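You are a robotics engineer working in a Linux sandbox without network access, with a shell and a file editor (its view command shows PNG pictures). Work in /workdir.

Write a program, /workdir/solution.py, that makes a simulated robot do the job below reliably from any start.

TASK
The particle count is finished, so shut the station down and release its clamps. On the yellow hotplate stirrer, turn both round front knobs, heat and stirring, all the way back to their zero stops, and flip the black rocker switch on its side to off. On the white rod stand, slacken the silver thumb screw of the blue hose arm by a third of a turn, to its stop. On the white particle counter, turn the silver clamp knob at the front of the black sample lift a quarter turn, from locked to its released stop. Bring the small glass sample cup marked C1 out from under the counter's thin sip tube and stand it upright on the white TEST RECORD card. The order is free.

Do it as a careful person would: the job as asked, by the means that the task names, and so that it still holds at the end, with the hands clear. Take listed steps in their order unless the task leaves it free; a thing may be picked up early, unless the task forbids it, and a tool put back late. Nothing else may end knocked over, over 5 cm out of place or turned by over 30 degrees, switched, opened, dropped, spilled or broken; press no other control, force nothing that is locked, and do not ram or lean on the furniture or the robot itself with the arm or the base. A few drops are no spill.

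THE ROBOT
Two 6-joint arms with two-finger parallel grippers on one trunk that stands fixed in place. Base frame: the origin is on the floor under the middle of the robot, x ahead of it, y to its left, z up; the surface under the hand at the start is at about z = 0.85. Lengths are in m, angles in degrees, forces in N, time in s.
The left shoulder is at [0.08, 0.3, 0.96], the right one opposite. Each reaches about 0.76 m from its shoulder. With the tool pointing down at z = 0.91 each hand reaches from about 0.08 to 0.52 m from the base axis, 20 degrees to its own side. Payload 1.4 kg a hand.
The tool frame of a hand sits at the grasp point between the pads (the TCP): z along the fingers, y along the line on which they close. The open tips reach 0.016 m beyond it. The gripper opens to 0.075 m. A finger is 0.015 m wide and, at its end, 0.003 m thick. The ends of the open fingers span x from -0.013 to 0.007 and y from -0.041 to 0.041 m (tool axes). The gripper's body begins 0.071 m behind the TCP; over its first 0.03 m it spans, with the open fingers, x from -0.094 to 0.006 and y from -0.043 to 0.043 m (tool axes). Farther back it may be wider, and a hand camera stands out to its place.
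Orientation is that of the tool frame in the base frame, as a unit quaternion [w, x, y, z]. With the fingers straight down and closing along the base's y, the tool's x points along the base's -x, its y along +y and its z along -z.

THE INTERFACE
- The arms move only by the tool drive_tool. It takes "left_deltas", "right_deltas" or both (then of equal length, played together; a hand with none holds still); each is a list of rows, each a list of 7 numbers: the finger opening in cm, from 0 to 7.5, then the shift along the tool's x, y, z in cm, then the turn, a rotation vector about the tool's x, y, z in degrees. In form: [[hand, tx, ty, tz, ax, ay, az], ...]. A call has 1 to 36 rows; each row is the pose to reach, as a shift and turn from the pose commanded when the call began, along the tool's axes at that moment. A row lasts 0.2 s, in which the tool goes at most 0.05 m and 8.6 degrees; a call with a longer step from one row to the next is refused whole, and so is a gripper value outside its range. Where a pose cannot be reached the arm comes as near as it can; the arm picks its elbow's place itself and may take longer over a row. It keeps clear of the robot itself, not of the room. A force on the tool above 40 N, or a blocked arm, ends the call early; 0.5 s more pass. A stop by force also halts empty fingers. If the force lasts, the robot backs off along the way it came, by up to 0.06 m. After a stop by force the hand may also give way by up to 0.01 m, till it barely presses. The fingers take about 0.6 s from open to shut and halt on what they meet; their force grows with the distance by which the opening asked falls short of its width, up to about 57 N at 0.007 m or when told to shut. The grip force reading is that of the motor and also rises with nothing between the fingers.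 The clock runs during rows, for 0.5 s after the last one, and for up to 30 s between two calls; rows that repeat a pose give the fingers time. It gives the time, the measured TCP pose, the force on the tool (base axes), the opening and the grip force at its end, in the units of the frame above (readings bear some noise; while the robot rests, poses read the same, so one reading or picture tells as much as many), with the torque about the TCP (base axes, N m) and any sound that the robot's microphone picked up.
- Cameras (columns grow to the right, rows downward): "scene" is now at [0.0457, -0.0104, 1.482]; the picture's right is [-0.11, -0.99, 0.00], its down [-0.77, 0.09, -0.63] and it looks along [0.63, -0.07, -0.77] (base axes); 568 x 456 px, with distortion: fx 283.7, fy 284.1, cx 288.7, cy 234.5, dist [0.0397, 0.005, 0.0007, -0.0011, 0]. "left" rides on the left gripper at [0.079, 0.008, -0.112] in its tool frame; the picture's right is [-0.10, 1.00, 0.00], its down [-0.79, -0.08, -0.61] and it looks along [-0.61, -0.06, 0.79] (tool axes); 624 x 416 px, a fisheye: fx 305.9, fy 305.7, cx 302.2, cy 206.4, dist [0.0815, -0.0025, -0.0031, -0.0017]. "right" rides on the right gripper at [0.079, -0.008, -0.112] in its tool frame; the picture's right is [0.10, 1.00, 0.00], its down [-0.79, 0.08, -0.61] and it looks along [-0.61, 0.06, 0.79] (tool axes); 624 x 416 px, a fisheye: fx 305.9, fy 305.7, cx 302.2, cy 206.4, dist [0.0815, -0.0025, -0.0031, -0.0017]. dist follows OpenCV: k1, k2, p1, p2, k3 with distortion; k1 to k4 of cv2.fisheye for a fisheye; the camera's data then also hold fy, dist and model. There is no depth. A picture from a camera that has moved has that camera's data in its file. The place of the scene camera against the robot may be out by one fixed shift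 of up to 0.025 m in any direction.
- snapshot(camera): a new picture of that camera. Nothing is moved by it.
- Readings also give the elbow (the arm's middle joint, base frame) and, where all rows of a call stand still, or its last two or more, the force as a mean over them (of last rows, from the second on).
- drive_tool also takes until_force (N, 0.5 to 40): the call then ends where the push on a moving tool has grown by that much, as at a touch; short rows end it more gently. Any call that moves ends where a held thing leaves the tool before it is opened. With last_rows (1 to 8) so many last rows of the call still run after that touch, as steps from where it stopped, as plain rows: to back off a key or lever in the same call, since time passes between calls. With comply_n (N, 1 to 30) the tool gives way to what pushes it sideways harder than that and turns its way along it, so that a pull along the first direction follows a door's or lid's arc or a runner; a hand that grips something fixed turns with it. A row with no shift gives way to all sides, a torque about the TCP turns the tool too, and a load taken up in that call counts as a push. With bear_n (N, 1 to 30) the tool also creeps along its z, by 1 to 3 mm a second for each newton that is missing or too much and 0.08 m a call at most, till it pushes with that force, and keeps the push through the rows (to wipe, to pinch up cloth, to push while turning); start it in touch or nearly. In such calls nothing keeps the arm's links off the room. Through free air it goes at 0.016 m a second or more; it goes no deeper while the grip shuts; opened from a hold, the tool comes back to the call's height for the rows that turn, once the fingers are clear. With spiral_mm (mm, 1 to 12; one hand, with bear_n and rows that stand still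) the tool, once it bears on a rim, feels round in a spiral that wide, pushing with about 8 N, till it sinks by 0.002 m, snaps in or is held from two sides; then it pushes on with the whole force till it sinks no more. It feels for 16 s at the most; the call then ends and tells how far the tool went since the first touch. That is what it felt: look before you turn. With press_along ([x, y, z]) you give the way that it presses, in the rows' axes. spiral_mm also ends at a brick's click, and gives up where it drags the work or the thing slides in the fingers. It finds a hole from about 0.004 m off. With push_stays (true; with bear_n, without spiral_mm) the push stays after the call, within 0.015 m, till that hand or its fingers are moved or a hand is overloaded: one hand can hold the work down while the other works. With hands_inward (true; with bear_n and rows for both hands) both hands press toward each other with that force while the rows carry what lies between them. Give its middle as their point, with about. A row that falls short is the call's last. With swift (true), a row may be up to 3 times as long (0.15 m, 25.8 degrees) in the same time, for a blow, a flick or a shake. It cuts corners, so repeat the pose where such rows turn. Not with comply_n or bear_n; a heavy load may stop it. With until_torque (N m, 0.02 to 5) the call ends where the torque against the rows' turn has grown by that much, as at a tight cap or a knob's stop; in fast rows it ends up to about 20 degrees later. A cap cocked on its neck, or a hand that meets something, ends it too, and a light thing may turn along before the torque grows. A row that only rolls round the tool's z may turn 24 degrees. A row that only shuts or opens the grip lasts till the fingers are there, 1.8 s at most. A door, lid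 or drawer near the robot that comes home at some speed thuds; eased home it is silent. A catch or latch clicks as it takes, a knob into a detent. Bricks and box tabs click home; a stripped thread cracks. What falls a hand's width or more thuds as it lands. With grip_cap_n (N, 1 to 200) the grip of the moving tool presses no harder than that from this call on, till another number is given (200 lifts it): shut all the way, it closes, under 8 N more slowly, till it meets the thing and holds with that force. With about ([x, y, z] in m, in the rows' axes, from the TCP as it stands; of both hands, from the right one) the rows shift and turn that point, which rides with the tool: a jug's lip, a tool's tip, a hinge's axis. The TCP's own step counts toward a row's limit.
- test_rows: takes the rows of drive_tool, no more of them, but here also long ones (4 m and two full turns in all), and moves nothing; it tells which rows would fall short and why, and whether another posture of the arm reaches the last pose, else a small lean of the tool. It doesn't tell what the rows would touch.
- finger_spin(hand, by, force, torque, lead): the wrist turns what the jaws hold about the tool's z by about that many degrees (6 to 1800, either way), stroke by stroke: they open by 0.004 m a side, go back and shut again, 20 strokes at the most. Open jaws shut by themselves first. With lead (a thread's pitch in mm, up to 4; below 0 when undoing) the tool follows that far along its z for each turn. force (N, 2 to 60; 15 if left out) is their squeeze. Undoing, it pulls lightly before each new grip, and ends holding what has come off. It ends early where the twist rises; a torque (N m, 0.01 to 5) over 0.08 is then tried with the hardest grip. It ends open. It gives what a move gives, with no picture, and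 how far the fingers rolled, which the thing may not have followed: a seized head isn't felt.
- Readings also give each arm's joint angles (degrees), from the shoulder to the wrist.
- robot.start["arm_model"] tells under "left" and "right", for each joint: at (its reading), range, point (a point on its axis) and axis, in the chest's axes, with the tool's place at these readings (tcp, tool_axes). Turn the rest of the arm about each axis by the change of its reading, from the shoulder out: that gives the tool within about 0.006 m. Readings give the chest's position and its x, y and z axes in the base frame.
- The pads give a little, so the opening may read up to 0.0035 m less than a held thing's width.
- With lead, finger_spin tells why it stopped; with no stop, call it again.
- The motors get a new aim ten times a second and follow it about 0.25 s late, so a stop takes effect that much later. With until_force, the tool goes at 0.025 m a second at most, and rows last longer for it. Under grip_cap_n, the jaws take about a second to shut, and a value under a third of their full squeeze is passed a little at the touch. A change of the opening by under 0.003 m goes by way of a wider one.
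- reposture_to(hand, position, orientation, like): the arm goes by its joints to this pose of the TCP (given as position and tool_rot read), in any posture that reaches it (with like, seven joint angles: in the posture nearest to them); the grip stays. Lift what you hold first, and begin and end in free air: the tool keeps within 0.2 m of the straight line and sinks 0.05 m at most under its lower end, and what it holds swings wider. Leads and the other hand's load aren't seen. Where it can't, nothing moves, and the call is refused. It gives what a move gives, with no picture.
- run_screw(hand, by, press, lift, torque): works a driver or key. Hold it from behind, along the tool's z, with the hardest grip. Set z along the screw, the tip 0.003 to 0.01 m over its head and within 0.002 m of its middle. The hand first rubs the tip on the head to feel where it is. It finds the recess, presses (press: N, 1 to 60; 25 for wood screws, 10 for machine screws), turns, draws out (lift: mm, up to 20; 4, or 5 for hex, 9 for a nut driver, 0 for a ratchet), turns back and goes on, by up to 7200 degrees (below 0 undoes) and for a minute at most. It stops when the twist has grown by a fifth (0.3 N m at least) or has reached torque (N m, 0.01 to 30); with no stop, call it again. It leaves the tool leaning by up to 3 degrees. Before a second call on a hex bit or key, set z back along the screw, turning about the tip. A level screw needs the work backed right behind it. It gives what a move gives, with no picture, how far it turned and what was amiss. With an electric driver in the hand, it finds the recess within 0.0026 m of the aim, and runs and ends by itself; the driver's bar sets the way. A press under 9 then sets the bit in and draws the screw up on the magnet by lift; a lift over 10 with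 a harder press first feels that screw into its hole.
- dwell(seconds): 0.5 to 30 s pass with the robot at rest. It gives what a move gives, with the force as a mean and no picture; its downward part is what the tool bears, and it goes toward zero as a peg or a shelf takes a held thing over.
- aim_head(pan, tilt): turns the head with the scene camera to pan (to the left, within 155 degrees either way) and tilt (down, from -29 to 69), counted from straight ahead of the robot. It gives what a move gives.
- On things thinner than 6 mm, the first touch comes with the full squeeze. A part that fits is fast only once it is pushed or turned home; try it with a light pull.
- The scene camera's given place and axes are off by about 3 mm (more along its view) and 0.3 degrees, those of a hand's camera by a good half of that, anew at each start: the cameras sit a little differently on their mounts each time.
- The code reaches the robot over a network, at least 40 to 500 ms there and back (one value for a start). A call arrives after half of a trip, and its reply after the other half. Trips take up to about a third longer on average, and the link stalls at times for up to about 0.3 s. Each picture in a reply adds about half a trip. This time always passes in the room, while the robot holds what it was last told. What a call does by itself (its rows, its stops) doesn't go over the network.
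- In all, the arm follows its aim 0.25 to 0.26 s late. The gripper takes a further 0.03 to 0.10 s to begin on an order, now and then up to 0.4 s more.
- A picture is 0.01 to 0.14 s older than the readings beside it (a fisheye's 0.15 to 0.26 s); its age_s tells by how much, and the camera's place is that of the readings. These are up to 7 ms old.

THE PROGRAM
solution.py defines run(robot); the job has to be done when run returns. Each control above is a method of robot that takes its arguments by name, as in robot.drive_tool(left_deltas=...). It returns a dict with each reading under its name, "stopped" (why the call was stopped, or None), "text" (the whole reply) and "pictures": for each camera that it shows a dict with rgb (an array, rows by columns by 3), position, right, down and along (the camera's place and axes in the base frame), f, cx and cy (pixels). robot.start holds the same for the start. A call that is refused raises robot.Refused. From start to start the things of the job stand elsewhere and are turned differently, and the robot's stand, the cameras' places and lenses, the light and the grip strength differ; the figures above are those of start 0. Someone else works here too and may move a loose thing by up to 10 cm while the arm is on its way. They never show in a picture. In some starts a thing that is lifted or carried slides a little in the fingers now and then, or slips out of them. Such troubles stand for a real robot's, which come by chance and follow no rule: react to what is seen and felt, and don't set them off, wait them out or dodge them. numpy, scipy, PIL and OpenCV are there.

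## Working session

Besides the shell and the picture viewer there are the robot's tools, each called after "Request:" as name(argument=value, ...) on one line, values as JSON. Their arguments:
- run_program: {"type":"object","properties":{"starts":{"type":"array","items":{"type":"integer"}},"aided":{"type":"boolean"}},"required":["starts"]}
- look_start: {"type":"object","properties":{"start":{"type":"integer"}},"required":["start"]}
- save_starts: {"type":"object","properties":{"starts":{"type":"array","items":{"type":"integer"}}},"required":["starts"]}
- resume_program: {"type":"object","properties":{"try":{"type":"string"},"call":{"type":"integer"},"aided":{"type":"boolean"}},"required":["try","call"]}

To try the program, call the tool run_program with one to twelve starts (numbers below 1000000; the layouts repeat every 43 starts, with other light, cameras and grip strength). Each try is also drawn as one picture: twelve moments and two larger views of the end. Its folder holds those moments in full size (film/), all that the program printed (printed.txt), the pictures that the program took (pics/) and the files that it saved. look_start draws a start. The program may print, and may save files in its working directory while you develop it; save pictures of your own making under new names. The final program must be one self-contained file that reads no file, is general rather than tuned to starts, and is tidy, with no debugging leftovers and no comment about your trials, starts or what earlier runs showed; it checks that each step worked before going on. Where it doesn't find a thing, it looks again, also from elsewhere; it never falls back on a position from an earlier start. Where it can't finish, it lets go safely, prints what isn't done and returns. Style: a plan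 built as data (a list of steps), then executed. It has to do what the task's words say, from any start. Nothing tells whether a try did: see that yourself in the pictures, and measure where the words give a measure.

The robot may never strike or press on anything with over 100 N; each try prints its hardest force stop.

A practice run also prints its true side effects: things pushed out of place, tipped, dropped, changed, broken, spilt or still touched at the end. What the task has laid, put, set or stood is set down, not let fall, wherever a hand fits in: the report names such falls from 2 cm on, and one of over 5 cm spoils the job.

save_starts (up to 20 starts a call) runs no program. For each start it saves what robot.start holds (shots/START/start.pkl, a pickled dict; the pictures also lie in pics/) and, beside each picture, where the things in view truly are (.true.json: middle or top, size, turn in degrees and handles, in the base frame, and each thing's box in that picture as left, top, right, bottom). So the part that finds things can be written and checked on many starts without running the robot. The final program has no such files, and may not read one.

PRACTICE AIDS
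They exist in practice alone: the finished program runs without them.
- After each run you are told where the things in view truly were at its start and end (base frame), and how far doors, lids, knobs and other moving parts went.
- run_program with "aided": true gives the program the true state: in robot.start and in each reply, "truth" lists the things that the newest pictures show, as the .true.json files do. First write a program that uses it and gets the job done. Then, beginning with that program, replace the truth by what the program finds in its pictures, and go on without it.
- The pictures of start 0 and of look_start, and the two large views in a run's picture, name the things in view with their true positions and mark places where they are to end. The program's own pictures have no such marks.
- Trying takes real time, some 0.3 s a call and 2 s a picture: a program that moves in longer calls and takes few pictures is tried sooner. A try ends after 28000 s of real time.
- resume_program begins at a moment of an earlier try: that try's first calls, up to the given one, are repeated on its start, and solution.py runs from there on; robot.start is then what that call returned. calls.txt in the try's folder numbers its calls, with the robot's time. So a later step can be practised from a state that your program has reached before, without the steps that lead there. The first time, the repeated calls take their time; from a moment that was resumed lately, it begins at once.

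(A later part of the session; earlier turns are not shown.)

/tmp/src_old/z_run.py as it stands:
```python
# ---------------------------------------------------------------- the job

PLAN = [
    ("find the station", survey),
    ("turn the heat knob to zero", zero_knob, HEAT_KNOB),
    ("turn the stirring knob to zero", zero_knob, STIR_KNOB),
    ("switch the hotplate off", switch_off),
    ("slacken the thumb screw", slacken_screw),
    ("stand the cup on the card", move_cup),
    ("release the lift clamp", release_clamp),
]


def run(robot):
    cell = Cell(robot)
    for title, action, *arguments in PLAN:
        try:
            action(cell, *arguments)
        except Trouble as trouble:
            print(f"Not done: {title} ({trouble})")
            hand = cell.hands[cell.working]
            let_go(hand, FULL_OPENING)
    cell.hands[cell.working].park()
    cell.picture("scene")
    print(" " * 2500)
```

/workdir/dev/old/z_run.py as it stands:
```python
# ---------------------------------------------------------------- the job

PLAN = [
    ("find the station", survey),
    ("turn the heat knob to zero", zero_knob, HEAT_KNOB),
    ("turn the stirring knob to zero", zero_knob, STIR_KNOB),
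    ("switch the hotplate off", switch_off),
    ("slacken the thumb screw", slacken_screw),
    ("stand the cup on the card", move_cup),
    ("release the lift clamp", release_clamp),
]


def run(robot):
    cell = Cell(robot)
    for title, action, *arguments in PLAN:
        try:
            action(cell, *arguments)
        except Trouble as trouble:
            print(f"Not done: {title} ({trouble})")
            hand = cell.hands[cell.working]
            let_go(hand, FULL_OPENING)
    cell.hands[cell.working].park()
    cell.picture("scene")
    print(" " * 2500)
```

```bash
cd /workdir && cat src/h_steps.py src/z_run.py
```

```text
# ---------------------------------------------------------------- finding the devices

def survey(cell):
    """Get the arms out of the way and find the three devices with the head camera."""
    belief = cell.belief
    for hand in cell.hands:
        rise = BENCH_Z + 0.115 - hand.pose[2, 3]
        if rise > 0:
            hand.glide(shift(0, 0, rise) @ hand.aim, step=0.025)
    for picture in cell.overviews():
        for name in [name for name in LANDMARKS if name not in belief.origin]:
            if any(belief.search(picture, name, guesses, standing(0.012, 4))
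                   for guesses in landmark_guesses(picture, name)):
                belief.blur(belief.part[name], standing(0.007, 1.2))
        missing = [name for name in LANDMARKS if name not in belief.origin]
        if not missing:
            return
    raise Trouble(f"not found: {', '.join(missing)}")


def reach(cell, hand, name, offset, opening):
    """Bring the open hand to `offset` on a thing, which is measured twice more on the way in."""
    planned = cell.pose(name) @ offset

    def measured():
        cell.measure(hand, name)
        target = cell.pose(name) @ offset
        if np.linalg.norm(target[:3, 3] - planned[:3, 3]) > 0.012:
            raise Trouble(f"the {name} is not where it was")
        return target

    hand.grip = opening
    hand.go_to(drawn_back(planned, FAR))
    hand.settle(drawn_back(measured(), NEAR), tolerance=0.004)
    target = measured()
    hand.settle(drawn_back(target, 0.7 * NEAR), tolerance=0.002)
    hand.settle(target, step=0.008)


# ---------------------------------------------------------------- turning dials

MOST_STROKES = 6
OVERTURN, LONGEST_STROKE = 15.0, 150.0
STOP_LAG = 1.3


def turn_dial(cell, dial, wanted, sink=0.0):
    """Grip a dial and turn it anticlockwise, then lower it if it is to sink.

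    Returns how far the fingers turned and whether they felt a stop.
    """
    stroke = cell.prepared(dial.device, plan_stroke, dial, np.clip(wanted, 25, LONGEST_STROKE), sink)
    hand, opening = stroke.hand, dial.width + 2 * FINGER_GAP
    reach(cell, hand, dial.device, dial.frame @ stroke.grasp, opening)
    axis = cell.pose(dial.device) @ dial.frame
    held = inverse(hand.pose) @ axis
    try:
        hand.squeeze(dial.squeeze)
        if not hand.holds(dial.width):
            raise Trouble(f"the fingers missed the {dial.name}")
        start = hand.pose
        angles = np.minimum(np.arange(5, stroke.degrees + 10, 5), stroke.degrees)
        poses = axis @ turn(Z, -angles) @ inverse(axis) @ hand.aim
        hand.move(hand.arm.joints(poses))
        turned = -rotvec(hand.pose @ inverse(start)) @ axis[:3, 2]
        if sink:
            hand.lower_until_it_rests(axis[2, 3] - sink + hand.pose[2, 3] - (hand.pose @ held)[2, 3])
        return turned, stroke.degrees - turned > STOP_LAG
    finally:
        if sink:
            cell.belief.lower(dial.device, axis[2, 3] - (hand.pose @ held)[2, 3], sink / 3)
        hand.let_go(opening)


def zero_knob(cell, dial):
    def pointer(picture):
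        return pointer_angle(picture, cell.pose("hotplate"), dial)

    left = cell.inspect("hotplate", pointer)
    for _ in range(MOST_STROKES):
        turned, at_stop = turn_dial(cell, dial, left + OVERTURN)
        driven_home = at_stop or turned > left + OVERTURN / 2
        left = cell.inspect("hotplate", pointer)
        if driven_home and left < 5:
            return
    raise Trouble(f"it still stands at {left:.0f} degrees")


def slacken_screw(cell):
    """Turn the thumb screw to its stop. The hose arm is loose then, and is let down gently."""
    for _ in range(MOST_STROKES):
        still_up = cell.pose("stand")[2, 3] > BENCH_Z - HOSE_ARM_DROP / 2
        turned, at_stop = turn_dial(cell, THUMB_SCREW, THUMB_SCREW.travel + OVERTURN - cell.screw_turned,
                                    sink=HOSE_ARM_DROP * still_up)
        cell.screw_turned += turned
        cell.inspect("stand")
        if at_stop and cell.screw_turned > THUMB_SCREW.travel - 8:
            return
    raise Trouble("its stop is not reached")


def release_clamp(cell):
    belief, travel = cell.belief, CLAMP_KNOB.travel

    def lobes(picture):
        angle = star_angle(picture, cell.pose("counter"), belief.star_turned)
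        return angle - 72 * (angle > travel + 8)

    for _ in range(MOST_STROKES):
        turned, at_stop = turn_dial(cell, CLAMP_KNOB, travel + OVERTURN - belief.star_turned)
        belief.star_turned = min(belief.star_turned + turned, travel)
        belief.star_turned = cell.inspect("counter", lobes)
        if at_stop and belief.star_turned > travel - 4:
            return
    raise Trouble(f"it stands at {belief.star_turned:.0f} degrees")


# ---------------------------------------------------------------- the switch

def press_switch(cell, depth):
    """Press the rear half of the rocker with the shut fingertips."""
    press = cell.prepared("hotplate", plan_press)
    hand = press.hand

    def beside(*offset):
        return cell.pose("hotplate") @ shift(*offset) @ press.touch

    hand.grip = 0.0
    hand.go_to(beside(SWITCH_STANDOFF))
    cell.belief.observe(cell.picture(hand), "hotplate")
    hand.settle(beside(-0.02, PRESS_GAP + 0.006, 0.006), tolerance=0.004)
    cell.belief.observe(cell.picture(hand), "hotplate")
    hand.settle(beside(0, PRESS_GAP, 0), step=0.008)
    with suppress(Trouble):
        hand.glide(beside(0, -depth, 0), step=0.004)
    hand.glide(beside(0, PRESS_GAP + 0.004, 0), step=0.008)
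    hand.glide(beside(SWITCH_STANDOFF))


def switch_off(cell):
    for extra in (0, 0.004):
        press_switch(cell, PRESS_DEPTH + extra)
        if not cell.inspect("hotplate", lambda picture: displays_lit(picture, cell.pose("hotplate"))):
            return
    raise Trouble("the displays are still lit")


# ---------------------------------------------------------------- the cup

CUP_SQUEEZE = 14
MOST_HAULS = 6
CLEAR_CARD_SHARE = 0.58


def card_in_overview(cell, picture):
    """Search a head picture for the card, on the bench in front of the devices."""
    counter = cell.pose("counter")
    width = carry(inverse(counter), cell.pose("hotplate")[:3, 3])[1]
    spots = [counter @ shift(-0.14, y, 0) @ turn(Z, yaw)
             for y in np.linspace(0, width, 4) for yaw in range(0, 360, 30)]
    return cell.belief.search(picture, "card", np.array(spots), standing(0.045, 8))


def find_card(cell, hand):
    """Measure the card with a hand's camera, if need be after finding it anew with the head."""
    if "card" in cell.belief.origin:
        with suppress(Trouble):
            return cell.inspect("card", hands=[hand])
    for count, picture in enumerate(cell.overviews()):
        fit = card_in_overview(cell, picture)
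        if fit and (count > 1 or fit.share > CLEAR_CARD_SHARE):
            with suppress(Trouble):
                return cell.inspect("card", hands=[hand])
    raise Trouble("the card is not found")


def find_cup(cell):
    """Measure the cup where it was last, on the lift's platform, or wherever the head sees it."""
    def cup_nearby(picture):
        if not cell.makes_out(picture, "cup"):
            raise Trouble("the cup is not in view")

    if "cup" in cell.belief.origin:
        with suppress(Trouble):
            return cell.inspect("cup")
    with suppress(Trouble):
        return cell.inspect("counter", cup_nearby)
    for picture in cell.overviews():
        spots = cell.cup_spots(carry(cell.pose("counter"), (-0.1, 0.2, 0)), 0.3)
        if cell.belief.search(picture, "cup", spots, CUP_SPREAD):
            with suppress(Trouble):
                return cell.inspect("cup")
    raise Trouble("the cup is not found")


def carry_cup(cell, hand, grasp, goal):
    """Carry the held cup until it hangs just over `goal`; returns its pose when set down there."""
    _, way = plan_way(cell, hand, hand.pose @ inverse(grasp), grasp, goal)
    if not way:
        raise Trouble("there is no clear way for the cup")
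    for pose in way[:-1]:
        hand.settle(pose @ grasp, step=0.012, tolerance=0.002, tries=3)
        if not hand.holds(2 * CUP_RADIUS):
            raise Trouble("the cup has left the fingers")
    return way[-1]


def haul_cup(cell, haul):
    """Grip the cup, carry it low to its goal and set it down by feel."""
    hand = haul.hand
    reach(cell, hand, "cup", haul.grasp, haul.opening)
    grasp = inverse(cell.pose("cup")) @ hand.pose
    try:
        hand.squeeze(CUP_SQUEEZE)
        if not hand.holds(2 * CUP_RADIUS):
            raise Trouble("the fingers missed the cup")
        carry_cup(cell, hand, grasp, haul.goal)
        if haul.to_card and (cell.makes_out(cell.picture(hand), "card")
                             or card_in_overview(cell, cell.picture())):
            if np.linalg.norm(card_middle(cell) - haul.goal) > 0.003:
                carry_cup(cell, hand, grasp, card_middle(cell))
    finally:
        with suppress(Trouble):
            if hand.holds(2 * CUP_RADIUS):
                hand.lower_until_it_rests(haul.goal[2] + hand.pose[2, 3] - (hand.pose @ inverse(grasp))[2, 3])
        cup = hand.pose @ inverse(grasp)
        level = PLATFORM_Z if on_platform(cup) else 0
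        cell.belief.put("cup", on_bench(*cup[:2, 3], heading(cell.pose("counter"))) @ shift(0, 0, level),
                        CUP_SPREAD)
        hand.let_go(haul.opening)


def cup_is_on_card(cell):
    cup = cell.pose("cup")
    offset = carry(inverse(cell.pose("card")), cup[:3, 3])[:2]
    return not on_platform(cup) and (np.abs(offset) < CARD_HALF - CUP_RADIUS + 0.002).all()


def move_cup(cell):
    reason = "it is not on the card"
    for hauls in range(MOST_HAULS + 1):
        find_cup(cell)
        find_card(cell, cell.working)
        if cup_is_on_card(cell):
            return
        if hauls < MOST_HAULS:
            try:
                haul_cup(cell, cell.prepared("counter", plan_haul))
            except Trouble as trouble:
                reason = trouble
    raise Trouble(reason)


def clear_hands(cell):
    for hand in cell.hands:
        hand.grip = FULL_OPENING
        hand.park()


# ---------------------------------------------------------------- the job

@dataclass
class Step:
    """One part of the job. The rest is given up if a vital one fails."""
    title: str
    action: callable
    arguments: tuple = ()
    vital: bool = False


PLAN = [
    Step("find the devices", survey, vital=True),
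    Step("turn the heat knob to zero", zero_knob, (HEAT_KNOB,)),
    Step("turn the stirring knob to zero", zero_knob, (STIR_KNOB,)),
    Step("switch the hotplate off", switch_off),
    Step("slacken the thumb screw", slacken_screw),
    Step("stand the cup on the card", move_cup),
    Step("release the lift clamp", release_clamp),
    Step("see that the cup still stands on the card", move_cup),
    Step("clear the hands", clear_hands),
]
TRIES = 3


def attempt(cell, step):
    """Carry out a step, trying again after trouble; tells whether it is done."""
    for _ in range(TRIES):
        try:
            step.action(cell, *step.arguments)
            return True
        except (Trouble, np.linalg.LinAlgError) as trouble:
            reason = trouble
    print(f"Not done: {step.title} ({reason})")
    return False


def run(robot):
    cell = Cell(robot)
    for index, step in enumerate(PLAN):
        if not attempt(cell, step) and step.vital:
            print("Not begun: " + "; ".join(later.title for later in PLAN[index + 1:]))
            return
```

```bash
cd /workdir && cat src/d1_fit.py src/d2_models.py
```

```text
# ---------------------------------------------------------------- fitting edge models to pictures

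LIGHT, WARMTH = 0, 1
DIRECTIONS = 16
EDGE = np.dtype([("point", float, 3), ("along", float, 3), ("facing", float, (2, 3)),
                 ("radius", float), ("channel", int), ("sign", int), ("weight", float)])


def edge(corners, channel=LIGHT, sign=0, facing=(), radius=0.0, step=0.005, weight=1.0,
         frame=np.eye(4)):
    """Samples along a line of corners.

    `sign` tells whether the channel is higher (1) or lower (-1) on its left, or either (0).
    It shows only from the side of each `facing` direction. With a radius, it is the
    right-hand outline of a rod along that line.
    """
    corners = carry(frame, corners)
    lengths = np.r_[0, np.cumsum(np.linalg.norm(np.diff(corners, axis=0), axis=1))]
    count = max(round(lengths[-1] / step), 1)
    marks = (np.arange(count) + 0.5) * lengths[-1] / count
    samples = np.zeros(count, EDGE)
    samples["point"] = np.transpose([np.interp(marks, lengths, axis) for axis in corners.T])
    samples["along"] = unit(np.diff(corners, axis=0))[np.searchsorted(lengths, marks) - 1]
    samples["facing"][:, :len(facing)] = unit(np.reshape(facing, (-1, 3))) @ frame[:3, :3].T
    for name, value in dict(radius=radius, channel=channel, sign=sign, weight=weight).items():
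        samples[name] = value
    return samples


def rod(corners, radius, *arguments, **options):
    """Both outlines of a rod, or of a thin line; their left is the inside."""
    return np.r_[edge(corners, *arguments, radius=radius, **options),
                 edge(corners[::-1], *arguments, radius=radius, **options)]


def ring(radius, z=0.0, start=0.0, end=360.0):
    """Corners of an anticlockwise arc about the z axis; the radius may vary along it."""
    angles = np.radians(np.linspace(start, end, 121))
    return np.c_[radius * np.cos(angles), radius * np.sin(angles), np.full(121, z)]


def rectangle(xs, ys, z=0.0):
    return [(xs[i], ys[j], z) for i, j in ((0, 0), (1, 0), (1, 1), (0, 1), (0, 0))]


class Picture:
    """A camera picture with its lens and its edges; `free` marks where no arm is in the way.

    `frame` is the camera's pose: first as reported, later as it is believed to be.
    """

    def __init__(self, camera, data):
        axes = Rotation.from_matrix(np.c_[data["right"], data["down"], data["along"]])
        self.camera = camera
        self.frame = self.reported = shift(data["position"]) @ turn(axes.as_rotvec(degrees=True))
        self.focal = float(data["f"]), float(data["fy"])
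        self.centre = float(data["cx"]), float(data["cy"])
        self.fisheye = data["model"] == "fisheye"
        self.lens = [float(k) for k in data["dist"][:4 if self.fisheye else 2]]
        self.slack = 4 if self.fisheye else 2
        self.rgb = np.asarray(data["rgb"], np.float32)
        self.size = np.array(self.rgb.shape[1::-1])
        total = self.rgb.sum(-1)
        self.channels = [np.sqrt(total / 3 + 20),
                         4 * (self.rgb[..., 0] - self.rgb[..., 2]) / (total + 60)]
        self.slopes = np.array([
            [cv2.Sobel(cv2.GaussianBlur(channel, (0, 0), 0.7), -1, *order, scale=1 / 8)
             for order in ((1, 0), (0, 1))] for channel in self.channels])
        self.free = np.pad(np.ones(self.size[::-1] - 6, np.uint8), 3)
        self.joints = self.mount = None

    def ride_on(self, tool, joints, opening):
        """Note the hand that carries the camera, and hide its fingers."""
        self.joints, self.mount = joints, inverse(tool) @ self.frame
        parts = [[(x, sign * (opening / 2 + y), z) for z, back, front, thickness in FINGER
                  for x in (back, front) for y in (0, thickness)]
                 + [(0.016, sign * (opening / 2 + 0.025), -0.068)] for sign in (-1, 1)]
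        parts.append(list(product((0.01, -0.01), (-0.048, 0, 0.048), (-0.066, -0.11))))
        for part in parts:
            outline = cv2.convexHull(self.project(carry(tool, part)).astype(np.int32))
            cv2.fillConvexPoly(self.free, outline, 0)
        self.free = cv2.erode(self.free, np.ones((9, 9), np.uint8))

    def hide_balls(self, centres, radii):
        depths = carry(inverse(self.frame), centres)[:, 2]
        for pixel, depth, radius in zip(self.project(centres), depths, radii):
            if depth > 0.1:
                cv2.circle(self.free, tuple(map(int, pixel)), int(self.focal[0] * radius / depth), 0, -1)

    def through_lens(self, points):
        """Pixels of points given in the camera's frame."""
        x, y, z = np.moveaxis(points, -1, 0)
        out = np.sqrt(x * x + y * y) + 1e-9
        ideal = np.arctan2(out, z) if self.fisheye else out / np.maximum(z, 0.01)
        squared, bend = np.minimum(ideal, 1.6) ** 2, 0
        for k in self.lens[::-1]:
            bend = (bend + k) * squared
        scale = ideal * (1 + bend) / out
        return np.stack([x * scale * self.focal[0] + self.centre[0],
                         y * scale * self.focal[1] + self.centre[1]], -1)

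    def project(self, points):
        return self.through_lens(carry(inverse(self.frame), points))

    def at_height(self, pixels, z):
        """The points at height z that lie behind these pixels of the head camera."""
        flat = (np.asarray(pixels, float) - self.centre) / self.focal
        straight = flat
        for _ in range(5):
            squared = (straight ** 2).sum(-1, keepdims=True)
            straight = flat / (1 + squared * (self.lens[0] + squared * self.lens[1]))
        rays = np.c_[straight, np.ones(len(straight))] @ self.frame[:3, :3].T
        return self.frame[:3, 3] + rays * (z - self.frame[2, 3]) / rays[:, 2:]

    def cells(self, pixels):
        """Flat indices of the nearest pixels; those outside the picture land on its border."""
        u, v = (np.clip(pixels[..., k] + 0.5, 0, int(self.size[k]) - 1).astype(np.int32) for k in (0, 1))
        return v * self.size[0] + u

    def shows(self, pixels):
        return self.free.ravel()[self.cells(pixels)] > 0

    def sample(self, image, pixels):
        return map_coordinates(image, [pixels[..., 1], pixels[..., 0]], order=1, mode="nearest")

    def trace(self, edges, poses):
        """For each pose: the edge points in the camera's frame, their left in the picture,
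        and whether they face the camera."""
        T = inverse(self.frame) @ poses
        sight = edges["point"] - inverse(T)[..., None, :3, 3]
        distance = np.linalg.norm(sight, axis=-1, keepdims=True)
        right = np.cross(sight, edges["along"])
        off_axis = np.linalg.norm(right, axis=-1, keepdims=True)
        radius = edges["radius"][:, None]
        radius = np.hypot(radius, (radius > 0) * distance * 0.8 / self.focal[0])
        points = edges["point"] + right * radius / np.sqrt(
            np.maximum(off_axis ** 2 - radius ** 2, 1e-6))
        ahead = carry(T, points + 0.001 * edges["along"])
        points = carry(T, points)
        left = unit(self.through_lens(ahead) - self.through_lens(points))[..., ::-1] * [1, -1]
        facing = np.einsum("...nj,nkj->...nk", sight / distance, edges["facing"])
        seen = ((facing <= -0.08 * np.abs(edges["facing"]).max(-1)).all(-1)
                & (off_axis > 0.25 * distance)[..., 0])
        return points, left, seen

    @cached_property
    def nearby_edges(self):
        """By channel, signedness and direction: how much more of an edge lies near each
        pixel than lies about there anyway."""
        def above_chance(near):
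            return 100 * self.free * (cv2.GaussianBlur(near, (0, 0), self.slack / 2)
                                      - 0.8 * cv2.blur(near, (10 * self.slack + 1,) * 2))

        disc = cv2.getStructuringElement(cv2.MORPH_ELLIPSE, (2 * self.slack - 1,) * 2)
        maps = np.zeros((2, 2, DIRECTIONS, *self.free.shape), np.int8)
        for channel, (du, dv) in enumerate(self.slopes):
            for k in range(DIRECTIONS // 2):
                cos, sin = np.float32([f(2 * np.pi * k / DIRECTIONS) for f in (np.cos, np.sin)])
                across, aslant = du * cos + dv * sin, dv * cos - du * sin
                up, down = (cv2.dilate(edge_strength(sign * across, aslant) * self.free, disc)
                            for sign in (1, -1))
                maps[channel, 0, k::DIRECTIONS // 2] = above_chance(np.maximum(up, down))
                maps[channel, 1, k::DIRECTIONS // 2] = above_chance(up), above_chance(down)
        return maps.ravel()

    def rough_scores(self, edges, pose, pivot, steps):
        """How well the edges fit, to within a few pixels, after each small step from a pose."""
        points, left, seen = self.trace(edges, pose)
        edges, points, left = edges[seen], points[seen], left[seen]
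        angle = np.arctan2(left[:, 1], left[:, 0]) + np.pi * (edges["sign"] < 0)
        plane = ((2 * edges["channel"] + (edges["sign"] != 0)) * DIRECTIONS
                 + np.round(angle / (2 * np.pi) * DIRECTIONS).astype(int) % DIRECTIONS)
        axes = self.frame[:3, None, :3]
        levers = points - carry(inverse(self.frame) @ pose, pivot)
        basis = np.float32([points, *(axes + 0 * points), *np.radians(np.cross(axes, levers))])
        return np.concatenate([
            self.nearby_edges[plane * self.free.size + self.cells(self.through_lens(
                np.tensordot(np.float32(np.c_[np.ones(len(some)), some]), basis, 1)))] @ edges["weight"]
            for some in np.array_split(steps, len(steps) // 200 + 1)]) / 100

    def match(self, edges, poses, reach):
        """Search across each edge: its place and left, the best edge's offset and strength,
        and the weight of those in view."""
        points, left, seen = self.trace(edges, poses)
        pixels = self.through_lens(points)
        steps = np.arange(-reach - 0.5, reach + 0.6, 0.5)
        probes = pixels[..., None, :] + steps[:, None] * left[..., None, :]
        channel = np.broadcast_to(edges["channel"][:, None], probes.shape[:-1])
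        slope = np.stack([map_coordinates(slopes, [channel, probes[..., 1], probes[..., 0]], order=1)
                          for slopes in self.slopes.swapaxes(0, 1)], -1)
        across = (slope * left[..., None, :]).sum(-1)
        aslant = (slope * (left[..., ::-1] * [1, -1])[..., None, :]).sum(-1)
        sign = edges["sign"][:, None]
        across = np.where(sign == 0, np.abs(across), sign * across)
        before, here, after = across[..., :-2], across[..., 1:-1], across[..., 2:]
        strength = edge_strength(here, aslant[..., 1:-1]) * ((here >= before) & (here > after))
        offset = steps[1:-1] + 0.25 * (after - before) / np.maximum(2 * here - before - after, 1e-6)
        best = np.argmax(strength * np.maximum(here, 0) ** 0.25
                         * np.exp(-0.5 * (steps[1:-1] / reach * 1.3) ** 2), -1)[..., None]
        offset, strength = (np.take_along_axis(a, best, -1)[..., 0] for a in (offset, strength))
        return (pixels, left, np.clip(offset, -reach, reach), strength,
                edges["weight"] * seen * self.shows(pixels))


def edge_strength(across, aslant):
    """From 0 to 1: how clearly a slope runs across an edge."""
    across = np.maximum(across, 0) ** 2
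    return across / (across + 6 * aslant ** 2 + 0.02)


@dataclass
class Fit:
    """A fitted pose as a step from a guess. `support` is the weight of the edges that were
    found where they should be, and `share` their part of all those in view."""
    guess: np.ndarray
    step: np.ndarray
    covariance: np.ndarray
    share: float
    support: float


def moved(poses, pivot, steps):
    """Poses after steps (shift, then rotation vector, in base axes) about a point of theirs."""
    centre = (poses @ np.r_[pivot, 1])[..., :3]
    return shift(centre + steps[..., :3]) @ turn(steps[..., 3:]) @ shift(-centre) @ poses


def likely_steps(covariance, pace):
    """A grid of the shifts that a covariance allows, each with the turns that may go with it."""
    variances, axes = np.linalg.eigh(covariance[:3, :3])
    reach = 3.2 * np.sqrt(variances) + pace
    shifts = np.transpose(grid(*[pace * np.arange(-(r // pace), r // pace + 1) for r in reach]))
    shifts = shifts[np.linalg.norm(shifts / reach, axis=1) <= 1.05] @ axes.T
    gain = covariance[3:, :3] @ inverse(covariance[:3, :3] + pace ** 2 * np.eye(3))
    variances, axes = np.linalg.eigh(covariance[3:, 3:] - gain @ covariance[:3, 3:])
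    twists = [0 * X] + [sign * 1.2 * np.sqrt(variance) * axis for sign in (-1, 1)
                        for variance, axis in zip(variances, axes.T) if variance > 4]
    return np.concatenate([np.c_[shifts, shifts @ gain.T + twist] for twist in twists])


def fit_edges(picture, edges, pivot, guesses, covariance, candidates=10):
    """The pose near one of the guesses at which a model's edges lie best on the picture's."""
    guesses = np.reshape(guesses, (-1, 4, 4))
    stiffness = inverse(covariance)

    def surprise(steps):
        return np.einsum("ki,ij,kj->k", steps, stiffness, steps)

    distance = np.linalg.norm(carry(guesses, [pivot])[:, 0] - picture.frame[:3, 3], axis=-1)
    pace = 1.4 * picture.slack * np.median(distance) / picture.focal[0]
    tried = likely_steps(covariance, pace)
    sparse = edges[::len(edges) // 200 + 1]
    scores = np.array([picture.rough_scores(sparse, guess, pivot, tried) for guess in guesses])
    scores -= 0.3 * np.log1p(surprise(tried))
    origins, steps = [], []
    for _ in range(candidates):
        g, k = np.unravel_index(np.argmax(scores), scores.shape)
        origins.append(guesses[g])
        steps.append(tried[k])
        scores[g, np.linalg.norm(tried[:, :3] - tried[k, :3], axis=1) < 1.8 * pace] = -np.inf
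    origins, steps = np.array([*origins, origins[0]]), np.array([*steps, np.zeros(6)])

    nudges = np.diag(np.r_[[1e-4] * 3, [0.02] * 3])
    for reach in np.maximum(picture.slack * np.array([2, 1.5, 1.5, 1, 1, 0.75, 0.5, 0.5]), 1.5):
        pixels, left, offset, strength, weight = picture.match(edges, moved(origins, pivot, steps), reach)
        nudged = moved(origins[:, None], pivot, steps[:, None] + nudges)
        change = picture.through_lens(picture.trace(edges, nudged)[0]) - pixels[:, None]
        jacobian = (change * left[:, None]).sum(-1) / nudges.diagonal()[:, None]
        prior = stiffness / np.maximum(surprise(steps) / 16, 1)[:, None, None]
        update = np.zeros_like(steps)
        for _ in range(4):
            miss = offset - np.einsum("kin,ki->kn", jacobian, update)
            trust = 0.3 * weight * strength / (1 + (miss / (0.35 * reach)) ** 2) ** 2 / (reach / 2) ** 2
            weighted = jacobian * trust[:, None]
            information = weighted @ jacobian.transpose(0, 2, 1)
            update = np.linalg.solve(information + prior,
                                     weighted @ offset[..., None] - prior @ steps[..., None])[..., 0]
        steps = steps + update
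    support, weight = agreement(picture, edges, moved(origins, pivot, steps))
    best = np.argmax(support - 0.2 * weight - 8 * np.log1p(surprise(steps) / 16))
    return Fit(origins[best], steps[best], inverse(information[best] + stiffness),
               support[best] / max(weight[best], 1), support[best])


def agreement(picture, edges, poses):
    """The weight of the edges found where they should be, and of all those in view."""
    _, _, offset, strength, weight = picture.match(edges, poses, 2.0)
    return (weight * strength * np.exp(-0.5 * offset ** 2)).sum(-1), weight.sum(-1)


# ---------------------------------------------------------------- edge models of the things

DISPLAY = (0.0284, 0.0492), (0.0299, 0.0849)
KNOB_TOP = 0.0165


def mm(*corners):
    return np.array(corners) / 1000


def mirrored(edges):
    """The same edges on the other side of y = 0."""
    edges = edges.copy()
    edges["point"] *= [1, -1, 1]
    edges["along"] *= [-1, 1, -1]
    edges["facing"] *= [1, -1, 1]
    return edges


def hotplate_edges():
    yellow = dict(channel=WARMTH, sign=1, step=0.008)
    marks = dict(channel=WARMTH, sign=-1, facing=[Z], frame=PANEL)
    knob = dict(facing=[Z], frame=PANEL @ shift(0, 0.042, 0), weight=0.6)
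    side = np.r_[
        edge(mm((62, 97, -3), (-28, 97, -3)), facing=[Z, -Y], radius=0.0044, frame=PANEL, **yellow),
        edge(mm((325, 100.5, 41), (88, 100.5, 41), (62.5, 100.5, 47.7)), facing=[Y], **yellow),
        edge(mm((20, 100.5, 35.4), (-15, 100.5, 22.3)), facing=[Y], **yellow),
        edge(mm((110, 90.5, 64), (300, 90.5, 64)), facing=[Z, Y], weight=0.6, **yellow),
        edge(rectangle(*DISPLAY), **marks),
        edge(ring(0.0152, KNOB_TOP), **knob),
        edge(ring(0.0175, 0.001), **knob)]
    switch = shift(0.127, 0.105, 0.0515) @ turn(X, -90)
    return np.r_[
        side, mirrored(side),
        edge(mm((-29, 95, -5.7), (-29, -95, -5.7)), facing=[Z], radius=0.0044, frame=PANEL, **yellow),
        edge(mm((103, -85, 64), (103, 85, 64)), facing=[Z], **yellow),
        edge(rectangle((0.0245, 0.0362), (-0.0192, 0.0192)), **marks),
        edge(rectangle((-0.0107, 0.0107), (-0.0052, 0.0052)), WARMTH, -1, [Z], step=0.002, frame=switch)]


def stand_edges():
    screw = shift(0, 0, SCREW_Z) @ turn(Y, -90)
    hose = mm((13, 20, 316), (15.8, 55, 327), (21.8, 92, 340.4), (23.7, 106, 342.3), (26, 122, 339.7))
    return np.r_[
        rod(mm((10.6, -20, 215), (10.6, -20, 284)), 0.0072, sign=1),
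        rod(mm((10.6, -20, 326), (10.6, -20, 410)), 0.0072, sign=1),
        edge(ring(0.0117, 0.019), step=0.002, frame=screw),
        edge(rectangle((-0.008, 0.0155), (-0.032, 0.0136), -0.001), step=0.003, frame=screw),
        rod(hose, 0.0058, WARMTH, -1, step=0.004),
        rod(mm((26.3, 137.1, 332.1), (25.6, 141.9, 326.2)), 0.0072, WARMTH, 1, step=0.002),
        rod(mm((25, 145.9, 321.2), (24, 153.1, 312.3)), 0.0041, WARMTH, 1, step=0.002)]


def stand_outline():
    """The stand as the head camera makes it out."""
    return np.r_[
        stand_edges()[::2],
        rod(mm((10.6, -20, 40), (10.6, -20, 215)), 0.0072, sign=1, step=0.012),
        rod(mm((10.6, -20, 410), (10.6, -20, 600)), 0.0072, sign=1, step=0.012),
        edge(rectangle((-0.0375, 0.2075), (-0.115, 0.035), 0.024), step=0.015)]


def star_edges(turned):
    """The five lobes of the clamp knob, after it has been turned so far anticlockwise."""
    lobes = 0.0172 + 0.0027 * np.cos(5 * np.radians(np.linspace(0, 360, 121)))
    face = shift(-0.0516, 0, 0.052) @ turn(Y, -90) @ turn(Z, turned - 90)
    return edge(ring(lobes), step=0.002, frame=face)


def counter_edges():
    back = ring(0.0128, 0.0235, 0, 90) + (0.0216, 0.1407, 0)
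    front = ring(0.0128, 0.0196, 90, 180) + (-0.0366, 0.1407, 0)
    return np.r_[
        edge([(0.0344, 0.03, 0.0235), *back, (-0.0366, 0.1535, 0.0235)], sign=-1, facing=[Z]),
        edge([*front, (-0.0494, 0.03, 0.0196)], sign=-1, facing=[-X]),
        rod(mm((7.2, 0.4, 36), (7.2, 0.4, 68)), 0.0186, sign=-1, step=0.004),
        edge(ring(0.0179, 0.0704, 250, 110) + (0.0072, 0.0004, 0), sign=-1, facing=[-X], step=0.003),
        rod(mm((5.8, 0.4, 78), (5.8, 0.4, 270)), 0.0131, step=0.01),
        rod(mm((-7.3, 99, 69), (-7.5, 101.9, 115)), 0.0013, sign=1, step=0.006),
        edge(mm((-15.7, 190, 282.4), (-15.7, -35, 282.4)), sign=1, step=0.012),
        edge(mm((-15.7, -40.4, 285), (-15.7, -40.4, 440)), step=0.012),
        edge(rectangle((0.2828, 0.3058), (-0.0282, 0.0207)), WARMTH, 1,
             frame=shift(-0.0157, 0, 0) @ turn(Y, -90))]


def counter_outline():
    """The counter as the head camera makes it out."""
    return np.r_[
        counter_edges(),
        edge(rectangle((-0.0157, 0.325), (-0.0404, 0.196), 0.445), step=0.018),
        edge(mm((-15.7, 196, 285), (-15.7, 196, 440)), step=0.012)]


def cup_edges():
    return np.r_[rod(ring(0.0272, 0.0355), 0.0011, sign=1),
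                 rod(ring(0.0263, 0.0021), 0.0015, sign=1, weight=0.7),
                 rod(mm((0, 0, 4), (0, 0, 33)), 0.0284, step=0.003)]


def card_border():
    return edge(rectangle(*np.outer(CARD_HALF, (-1, 1)), CARD_THICKNESS), sign=1, step=0.007)


def card_edges():
    lines = [rod(mm((-55, y, 2), (55, y, 2)), 0.0003, sign=-1, step=0.012)
             for y in (8.7, 0.4, -7.9, -16.2, -24.5)]
    letters = [rod(mm((x, 17, 2), (x, 25.5, 2)), 0.0011, sign=-1, step=0.003)
               for x in (-45.3, -39.3, -18.5, -9, 1, 31.3, 41.3)]
    title = rod(mm((-48, 21.1, 2), (48, 21.1, 2)), 0.0045, sign=-1, step=0.006)
    return np.concatenate([card_border(), *lines, *letters, title])


def card_outline():
    """The card as the head camera makes it out: its title is a dark bar."""
    return np.r_[card_border(), rod(mm((-48, 21, 2), (48, 21, 2)), 0.004, sign=-1, step=0.004)]


@dataclass
class Model:
    """The point about which a thing is fitted; its edges, and the least share of them that
    counts as seeing it, for a hand camera (near) and for the head camera (far)."""
    pivot: tuple
    near: np.ndarray
    near_share: float
    far: np.ndarray
    far_share: float


MODELS = {
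    "hotplate": Model((0.02, 0, 0.05), hotplate_edges(), 0.22, hotplate_edges(), 0.33),
    "stand": Model((-0.015, 0, SCREW_Z), stand_edges(), 0.3, stand_outline(), 0.45),
    "counter": Model((-0.044, 0, 0.052), counter_edges(), 0.3, counter_outline(), 0.38),
    "cup": Model((0, 0, 0.02), cup_edges(), 0.35, cup_edges(), 0.6),
    "card": Model((0, 0, 0), card_edges(), 0.3, card_outline(), 0.42),
}
```

```bash
cd /workdir && cat src/d3_belief.py src/d4_read.py; cat dev/spy.py dev/pt.py dev/lg.sh dev/mk.sh; ls runs dev
```

```text
# ---------------------------------------------------------------- what is believed about robot and things

# Standard deviations (m, degrees). The last six of an arm or of the head are play, which
# changes from picture to picture.
ARM_SPREAD = np.r_[0.008, 0.005, 0.004, [0.4] * 3, 0.5, 0.8, 0.8, 3, 2, 3, [0.0013] * 3, [0.45] * 3]
HEAD_SPREAD = np.r_[[0.012] * 3, [0.4] * 3, [0.002] * 3, [0.15] * 3]
LEAST_SUPPORT = 22


def standing(across, yaw, height=0.001):
    """Standard deviations of the pose of a thing that stands upright."""
    return np.array([across, across, height, 0.15, 0.15, yaw])


class Belief:
    """A Kalman filter over the errors of the arms and of the head, and the poses of the things."""

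    def __init__(self):
        self.spreads = {"left": ARM_SPREAD, "right": ARM_SPREAD, "scene": HEAD_SPREAD,
                        **{name: standing(0.012, 3) for name in MODELS}}
        ends = np.cumsum([len(spread) for spread in self.spreads.values()])
        self.part = {name: np.arange(end - len(spread), end)
                     for (name, spread), end in zip(self.spreads.items(), ends)}
        self.mean = np.zeros(ends[-1])
        self.covariance = np.diag(np.concatenate(list(self.spreads.values())) ** 2)
        self.origin = {}
        self.posture = {}
        self.star_turned = 0.0

    def arm(self, side):
        return Arm(side, self.mean[self.part[side]])

    def pose(self, name, mean=None):
        mean = self.mean if mean is None else mean
        return moved(self.origin[name], MODELS[name].pivot, mean[self.part[name]])

    def camera(self, picture, mean):
        errors = mean[self.part[picture.camera]]
        if picture.camera in SIDES:
            return Arm(picture.camera, errors).tool(picture.joints) @ picture.mount
        return moved(picture.reported, 0 * X, errors[:6] + errors[6:])

    def blur(self, indices, spread, keep=1.0):
        self.mean[indices] *= keep
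        self.covariance[indices] *= keep
        self.covariance[:, indices] *= keep
        self.covariance[indices, indices] += np.square(spread)

    def put(self, name, pose, spread):
        """Start afresh with a thing, from a guess at its pose."""
        self.origin[name] = pose
        self.blur(self.part[name], spread, keep=0.0)

    def lower(self, name, distance, spread):
        """A thing has sunk by about this much."""
        self.origin[name] = shift(0, 0, -distance) @ self.origin[name]
        self.blur(self.part[name][2:3], spread)

    def take_in(self, picture):
        """Allow for the play that has changed since this camera's last picture."""
        keep = 0.0
        if picture.camera in SIDES:
            before = self.posture.get(picture.camera, picture.joints)
            keep = 0.75 * np.exp(-np.linalg.norm(picture.joints - before) / 25)
            self.posture[picture.camera] = picture.joints
        self.blur(self.part[picture.camera][-6:],
                  self.spreads[picture.camera][-6:] * np.sqrt(1 - keep ** 2), keep)
        picture.frame = self.camera(picture, self.mean)

    def apparent_step(self, picture, name, mean):
        """How far from its expected pose a thing would seem to be if `mean` were true, and
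        how that changes with the state."""
        pivot, expected = MODELS[name].pivot, self.pose(name)

        def step(state):
            T = picture.frame @ inverse(self.camera(picture, state)) @ self.pose(name, state)
            return np.r_[carry(T, pivot) - carry(expected, pivot), rotvec(T @ inverse(expected))]

        here, slopes = step(mean), np.zeros((6, len(mean)))
        for k in np.r_[self.part[picture.camera], self.part[name]]:
            slopes[:, k] = (step(mean + 1e-5 * np.eye(len(mean))[k]) - here) / 1e-5
        return here, slopes

    def fit(self, picture, name, guesses=None):
        """Fit a thing within what is unknown about it; None where it is not made out."""
        model = MODELS[name]
        edges, share = (model.near, model.near_share) if picture.fisheye else (model.far, model.far_share)
        if name == "counter":
            edges = np.r_[edges, star_edges(self.star_turned)]
        slopes = self.apparent_step(picture, name, self.mean)[1]
        fit = fit_edges(picture, edges, model.pivot, self.pose(name) if guesses is None else guesses,
                        slopes @ self.covariance @ slopes.T)
        return fit if fit.share > share and fit.support > LEAST_SUPPORT else None

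    def update(self, picture, name, fit):
        mean = self.mean
        for _ in range(3):
            step, slopes = self.apparent_step(picture, name, mean)
            expected = slopes @ self.covariance @ slopes.T
            gain = self.covariance @ slopes.T @ inverse(expected)
            mean = self.mean + gain @ (fit.step - step + slopes @ (mean - self.mean))
        self.covariance -= gain @ (expected - fit.covariance) @ gain.T
        self.covariance = (self.covariance + self.covariance.T) / 2
        self.mean = mean
        picture.frame = self.camera(picture, mean)

    def observe(self, picture, name, doubt=0.0):
        """Learn from a thing in a picture, if it is made out there. `doubt` widens the search."""
        before = self.covariance.copy()
        for part in (picture.camera, name):
            self.blur(self.part[part], doubt * self.spreads[part])
        fit = self.fit(picture, name)
        if fit:
            self.update(picture, name, fit)
        else:
            self.covariance = before
        return fit

    def search(self, picture, name, guesses, spread):
        """As observe(), for a thing that may be anywhere near any of the guesses."""
        before = self.mean.copy(), self.covariance.copy(), dict(self.origin)
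        self.put(name, guesses[len(guesses) // 2], spread)
        fit = self.fit(picture, name, guesses)
        if fit:
            self.put(name, moved(fit.guess, MODELS[name].pivot, fit.step * [1, 1, 0, 0, 0, 1]), 2 * spread)
            fit = self.observe(picture, name)
        if not fit:
            self.mean, self.covariance, self.origin = before
        return fit


# ---------------------------------------------------------------- reading pictures

# For each device: the hues of a striking part, where that part is, and its area in view.
LANDMARKS = {"hotplate": ((38, 68), (0.035, 0, 0.045), 0.022),
             "stand": ((12, 38), (0.025, 0.145, 0.324), 0.0003),
             "counter": ((42, 75), (-0.016, -0.004, 0.294), 0.0006)}


def landmark_guesses(picture, name):
    """For each patch in a head picture that may be a device's landmark: poses for the device."""
    (low, high), point, area = LANDMARKS[name]
    hue, saturation, value = cv2.split(cv2.cvtColor(picture.rgb / 255, cv2.COLOR_RGB2HSV))
    mask = picture.free * ((low < hue) & (hue < high) & (saturation > 0.45) & (value > 0.35))
    _, _, stats, centres = cv2.connectedComponentsWithStats(mask)
    places = picture.at_height(centres[1:], BENCH_Z + point[2])
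    depths = carry(inverse(picture.frame), places)[:, 2]
    misfits = np.abs(np.log(stats[1:, cv2.CC_STAT_AREA] * (depths / picture.focal[0]) ** 2 / area))
    misfits[(depths < 0) | (np.hypot(*places.T[:2]) > 1.2)] = np.inf
    return [shift(places[k]) @ turn(Z, np.degrees(np.arctan2(places[k, 1], places[k, 0]))
                                    + np.arange(-72, 73, 9)) @ shift(-np.array(point))
            for k in np.argsort(misfits)[:3] if misfits[k] < 2]


def brightness(picture, frame, points):
    """Brightness of the picture at points given in `frame`; None unless they are in plain view."""
    pixels = picture.project(carry(frame, points))
    if picture.shows(pixels).mean() > 0.97:
        return picture.sample(picture.rgb[..., :2].mean(-1), pixels)


def pointer_angle(picture, hotplate, dial):
    """How far a hotplate knob is from zero, by the direction of the dark line on its top."""
    points = np.transpose(grid(*[np.linspace(-0.015, 0.015, 76)] * 2))
    points = points[np.hypot(*points.T) < 0.0145]
    top = hotplate @ dial.frame @ shift(0, 0, -0.0067) @ turn(Y, 180)
    light = brightness(picture, top, np.c_[points, np.zeros(len(points))])
    if light is None:
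        raise Trouble(f"the {dial.name} is hidden")
    dark = 1 - light / np.median(light)
    weights = np.maximum(dark - 0.55 * dark.max(), 0)
    middle = np.average(points, axis=0, weights=weights + 1e-12)
    variances, axes = np.linalg.eigh(np.cov(points.T, aweights=weights + 1e-12))
    way = axes[:, 1] * np.sign(axes[:, 1] @ middle)
    if dark.max() < 0.15 or variances[0] > 0.3 * variances[1] or way @ unit(middle) < 0.95:
        raise Trouble(f"the pointer of the {dial.name} cannot be made out")
    way += unit(middle)
    return 135 - np.degrees(np.arctan2(way[1], way[0]))


def displays_lit(picture, hotplate):
    """Whether the hotplate's displays show figures."""
    (low, high), (inner, outer) = DISPLAY
    x, y = grid(np.linspace(low + 0.004, high - 0.004, 12), np.linspace(inner + 0.004, outer - 0.004, 48))
    lights = [brightness(picture, hotplate @ PANEL, np.c_[x, sign * y, 0 * x]) for sign in (1, -1)]
    contrasts = [1 - np.percentile(light, 4) / np.percentile(light, 70)
                 for light in lights if light is not None]
    if not contrasts:
        raise Trouble("the displays are hidden")
    return max(contrasts) > 0.25


def star_angle(picture, counter, expected):
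    """The turn of the clamp knob; of those that look alike, the nearest to the expected one."""
    angles = expected + np.arange(-36, 36, 2)
    supports = np.array([agreement(picture, star_edges(angle), counter)[0] for angle in angles])
    phase = np.angle(np.sum(supports ** 3 * np.exp(1j * np.radians(5 * (angles - expected)))))
    return expected + np.degrees(phase) / 5




# ---- development logging
import pickle, traceback, time
LOG = []
TRUTH = {}
def _where(n=4):
    return '>'.join(x.name for x in traceback.extract_stack()[:-2] if x.filename == __file__ and x.name not in ('run', 'attempt', 'move', 'follow', 'call', 'g', '<genexpr>', '<lambda>', '_obs', '_follow'))[-60:]
class Spy:
    def __init__(s, r): s.r = r; s.start = r.start; s.Refused = r.Refused; s.n = 0; s.last = r.start
    def __getattr__(s, k):
        f = getattr(s.r, k)
        def g(**kw):
            out = f(**kw); s.n += 1
            for t in out.get('truth') or []: TRUTH[t['name']] = t
            e = dict(kind=k, n=s.n, kw=kw, out={a: b for a, b in out.items() if a != 'pictures'}, where=_where())
            if k == 'snapshot': e['reading'] = s.last
            else: s.last = e['out']
            if out.get('stopped'): print('STOPPED', s.n, out['stopped'])
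            for l in out.get('text', '').split('\n'):
                if 'sound' in l or 'heard' in l or 'short' in l: print('  !', s.n, l)
            LOG.append(e); return out
        return g
_f0 = Hand.follow
def _follow(self, postures, **kw):
    r = _f0(self, postures, **kw)
    print('%3d %6.1f %s %-50s lag %s rot %s op %.1f F %s M %s z %.4f' % (self.cell.robot.n, self.cell.reading['time'], self.side[0], _where()[-50:], np.round(1000 * self.lag, 1), np.round(rotvec(inverse(self.aim) @ self.pose), 1), 1000 * self.read('opening'), self.read('wrist_force'), self.read('ft_torque'), self.pose[2, 3]))
    return r
Hand.follow = _follow
_fe0 = fit_edges
def fit_edges(picture, edges, pivot, guesses, covariance):
    t = time.process_time(); f = _fe0(picture, edges, pivot, guesses, covariance)
    name = [n for n, m in MODELS.items() if m.pivot == pivot][0]; m = MODELS[name]
    ok = f.share > (m.near_share if picture.fisheye else m.far_share) and f.support > LEAST_SUPPORT
    print('%3d   FIT %s %s %s %.2f %3.0f m2 %.1f step %s n %d %.1fs' % (SPY.n, picture.camera, name, 'ok' if ok else 'BAD', f.share, f.support, f.step @ inverse(covariance) @ f.step, np.round(f.step * [1000, 1000, 1000, 1, 1, 1], 1), len(np.reshape(guesses, (-1, 4, 4))), time.process_time() - t))
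    LOG.append(dict(kind='fit', n=SPY.n, name=name, ok=ok, frame=picture.frame, pose=moved(f.guess, pivot, f.step), share=f.share, support=f.support, covariance=covariance, guesses=guesses, star=CELL.belief.star_turned, camera=picture.camera))
    return f
def _wrap(name):
    f0 = globals()[name]
    def g(*a, **k):
        t = time.process_time(); r = f0(*a, **k)
        if isinstance(r, Stroke): d = '%s %.0f lean %.0f' % (r.hand.side, r.degrees, np.degrees(np.arccos(r.grasp[2, 2])))
        elif isinstance(r, Press): d = '%s %s' % (r.hand.side, np.round(r.touch[:3, 2], 2))
        elif isinstance(r, Haul): d = '%s %s op %.3f card %s cup in C %s' % (r.hand.side, np.round(r.grasp[:3, 2], 2), r.opening, r.to_card, np.round(carry(inverse(CELL.pose('counter')), CELL.pose('cup')[:3, 3]), 3))
        elif name == 'turn_dial': d = '%s %.1f %s' % (a[1].name, r[0], r[1])
        elif name == 'cup_is_on_card': d = '%s %s' % (r, np.round(1000 * carry(inverse(CELL.pose('card')), CELL.pose('cup')[:3, 3]), 1))
        else: d = r
        print('%3d   RES %s %s %.1fs' % (SPY.n, name, d, time.process_time() - t)); return r
    globals()[name] = g
for _n in ('pointer_angle', 'displays_lit', 'star_angle', 'turn_dial', 'plan_stroke', 'plan_press', 'plan_haul', 'cup_is_on_card'): _wrap(_n)
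def _ti(self, *a):
    Exception.__init__(self, *a); print('%3d   TROUBLE %s @ %s' % (SPY.n, a[0], _where()))
Trouble.__init__ = _ti
_ci = Cell.__init__
def _cell(self, robot):
    global CELL
    CELL = self; _ci(self, robot)
Cell.__init__ = _cell
_run = run
def run(robot):
    global SPY
    SPY = Spy(robot); LOG.clear()
    try:
        _run(SPY); CELL.picture()
        for side in SIDES: print('ARM', side, np.round(CELL.belief.mean[CELL.belief.part[side]][:12] * np.r_[[1000] * 3, [1] * 9], 1))
    finally: pickle.dump(LOG, open('log.pkl', 'wb')); print(' ' * 2500)
import sys,os,time,pickle,types
sys.path.insert(0,'/workdir/dev')
open('/tmp/all_mod.py','w').write(''.join(open('/workdir/src/'+f).read() for f in sorted(os.listdir('/workdir/src')) if f.endswith('.py'))); sys.path.insert(0,'/tmp')
import all_mod
from all_mod import *
from summ import truth
np.set_printoptions(precision=3,suppress=True,linewidth=190)
def places(s):
    T=truth(s); a=T['arm thumb screw']['axis']; yaw=np.degrees(np.arctan2(-a[1],-a[0])); St=on_bench(*T['arm thumb screw']['pivot'][:2],yaw)
    P={'stand':St,'hotplate':St@shift(-0.117,0.157,0)@turn(Z,2.7),'counter':St@shift(-0.085,-0.386,0)}
    if 'sample cup' in T: c=T['sample cup']['centre']; P['cup']=shift(c[0],c[1],0.874)@turn(Z,yaw)
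    if 'test record card' in T: c=T['test record card']; P['card']=on_bench(*c['centre'][:2],c['yaw'])
    return P
def cell(s):
    r=types.SimpleNamespace(start=pickle.load(open(f'/workdir/shots/{s}/start.pkl','rb')))
    c=Cell(r)
    for n,T in places(s).items(): c.belief.put(n,T,standing(0.001,0.1))
    return c
def stations():
    out={}
    for s in range(43): out.setdefault(tuple(np.round(places(s)['stand'][:2,3],3)),[]).append(s)
    return out
if __name__=='__main__':
    for k,v in sorted(stations().items()): print(np.array(k),v)
    R=np.array([carry(inverse(P['counter']),P['card'][:3,3]) for P in map(places,range(43)) if 'card' in P]); print(len(R),R.min(0),R.max(0)); print(R[np.argsort(R[:,1])][:,:2].T)
grep "BAD\|TROUBLE\|STOPPED\|RES\|Not \|  ! " $1/printed.txt | sed 's/  */ /g' | cut -c1-${2:-170}
cd /workdir; cat src/*.py > solution.py; python -m pyflakes solution.py 2>/dev/null; [ "$1" = clean ] || cat dev/spy.py >> solution.py; python -c "import solution"; rm -rf __pycache__; wc -l solution.py
dev:
aid_vision.py
aid_wrap.py
ba.py
cam.py
cmd_.py
ct.pkl
ct_T.pkl
ds.py
e1.py
e2.py
e3.py
f1.py
f10.py
f11.py
f12.py
f2.py
f3.py
f4.py
f5.py
f6.py
f7.py
f8.py
f9.py
feas.py
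fin.py
fr.py
fr2.py
fr3.py
fric.py
g1.py
g2.py
g3.py
g4.py
g5.py
hp.pkl
hp_T.pkl
lg.sh
lib0.py
lp.py
m_ct.py
m_hp.py
m_st.py
mk.sh
mkaid.sh
mont.py
old
pba.py
plantest.py
pt.py
spy.py
st.pkl
st_T.pkl
summ.py
t1.py
t10.py
t2.py
t3.py
t4.py
t5.py
t6.py
t7.py
t8.py
t9.py
tr.py
v.py

runs:
003_start4
005_start4
006_start4
007_start4
008_start0
009_start1
009_start10
009_start29
009_start34
010_start86
011_start48
011_start57
011_start87
011_start96
012_start87
012_start96
013_start96
014_start96
```

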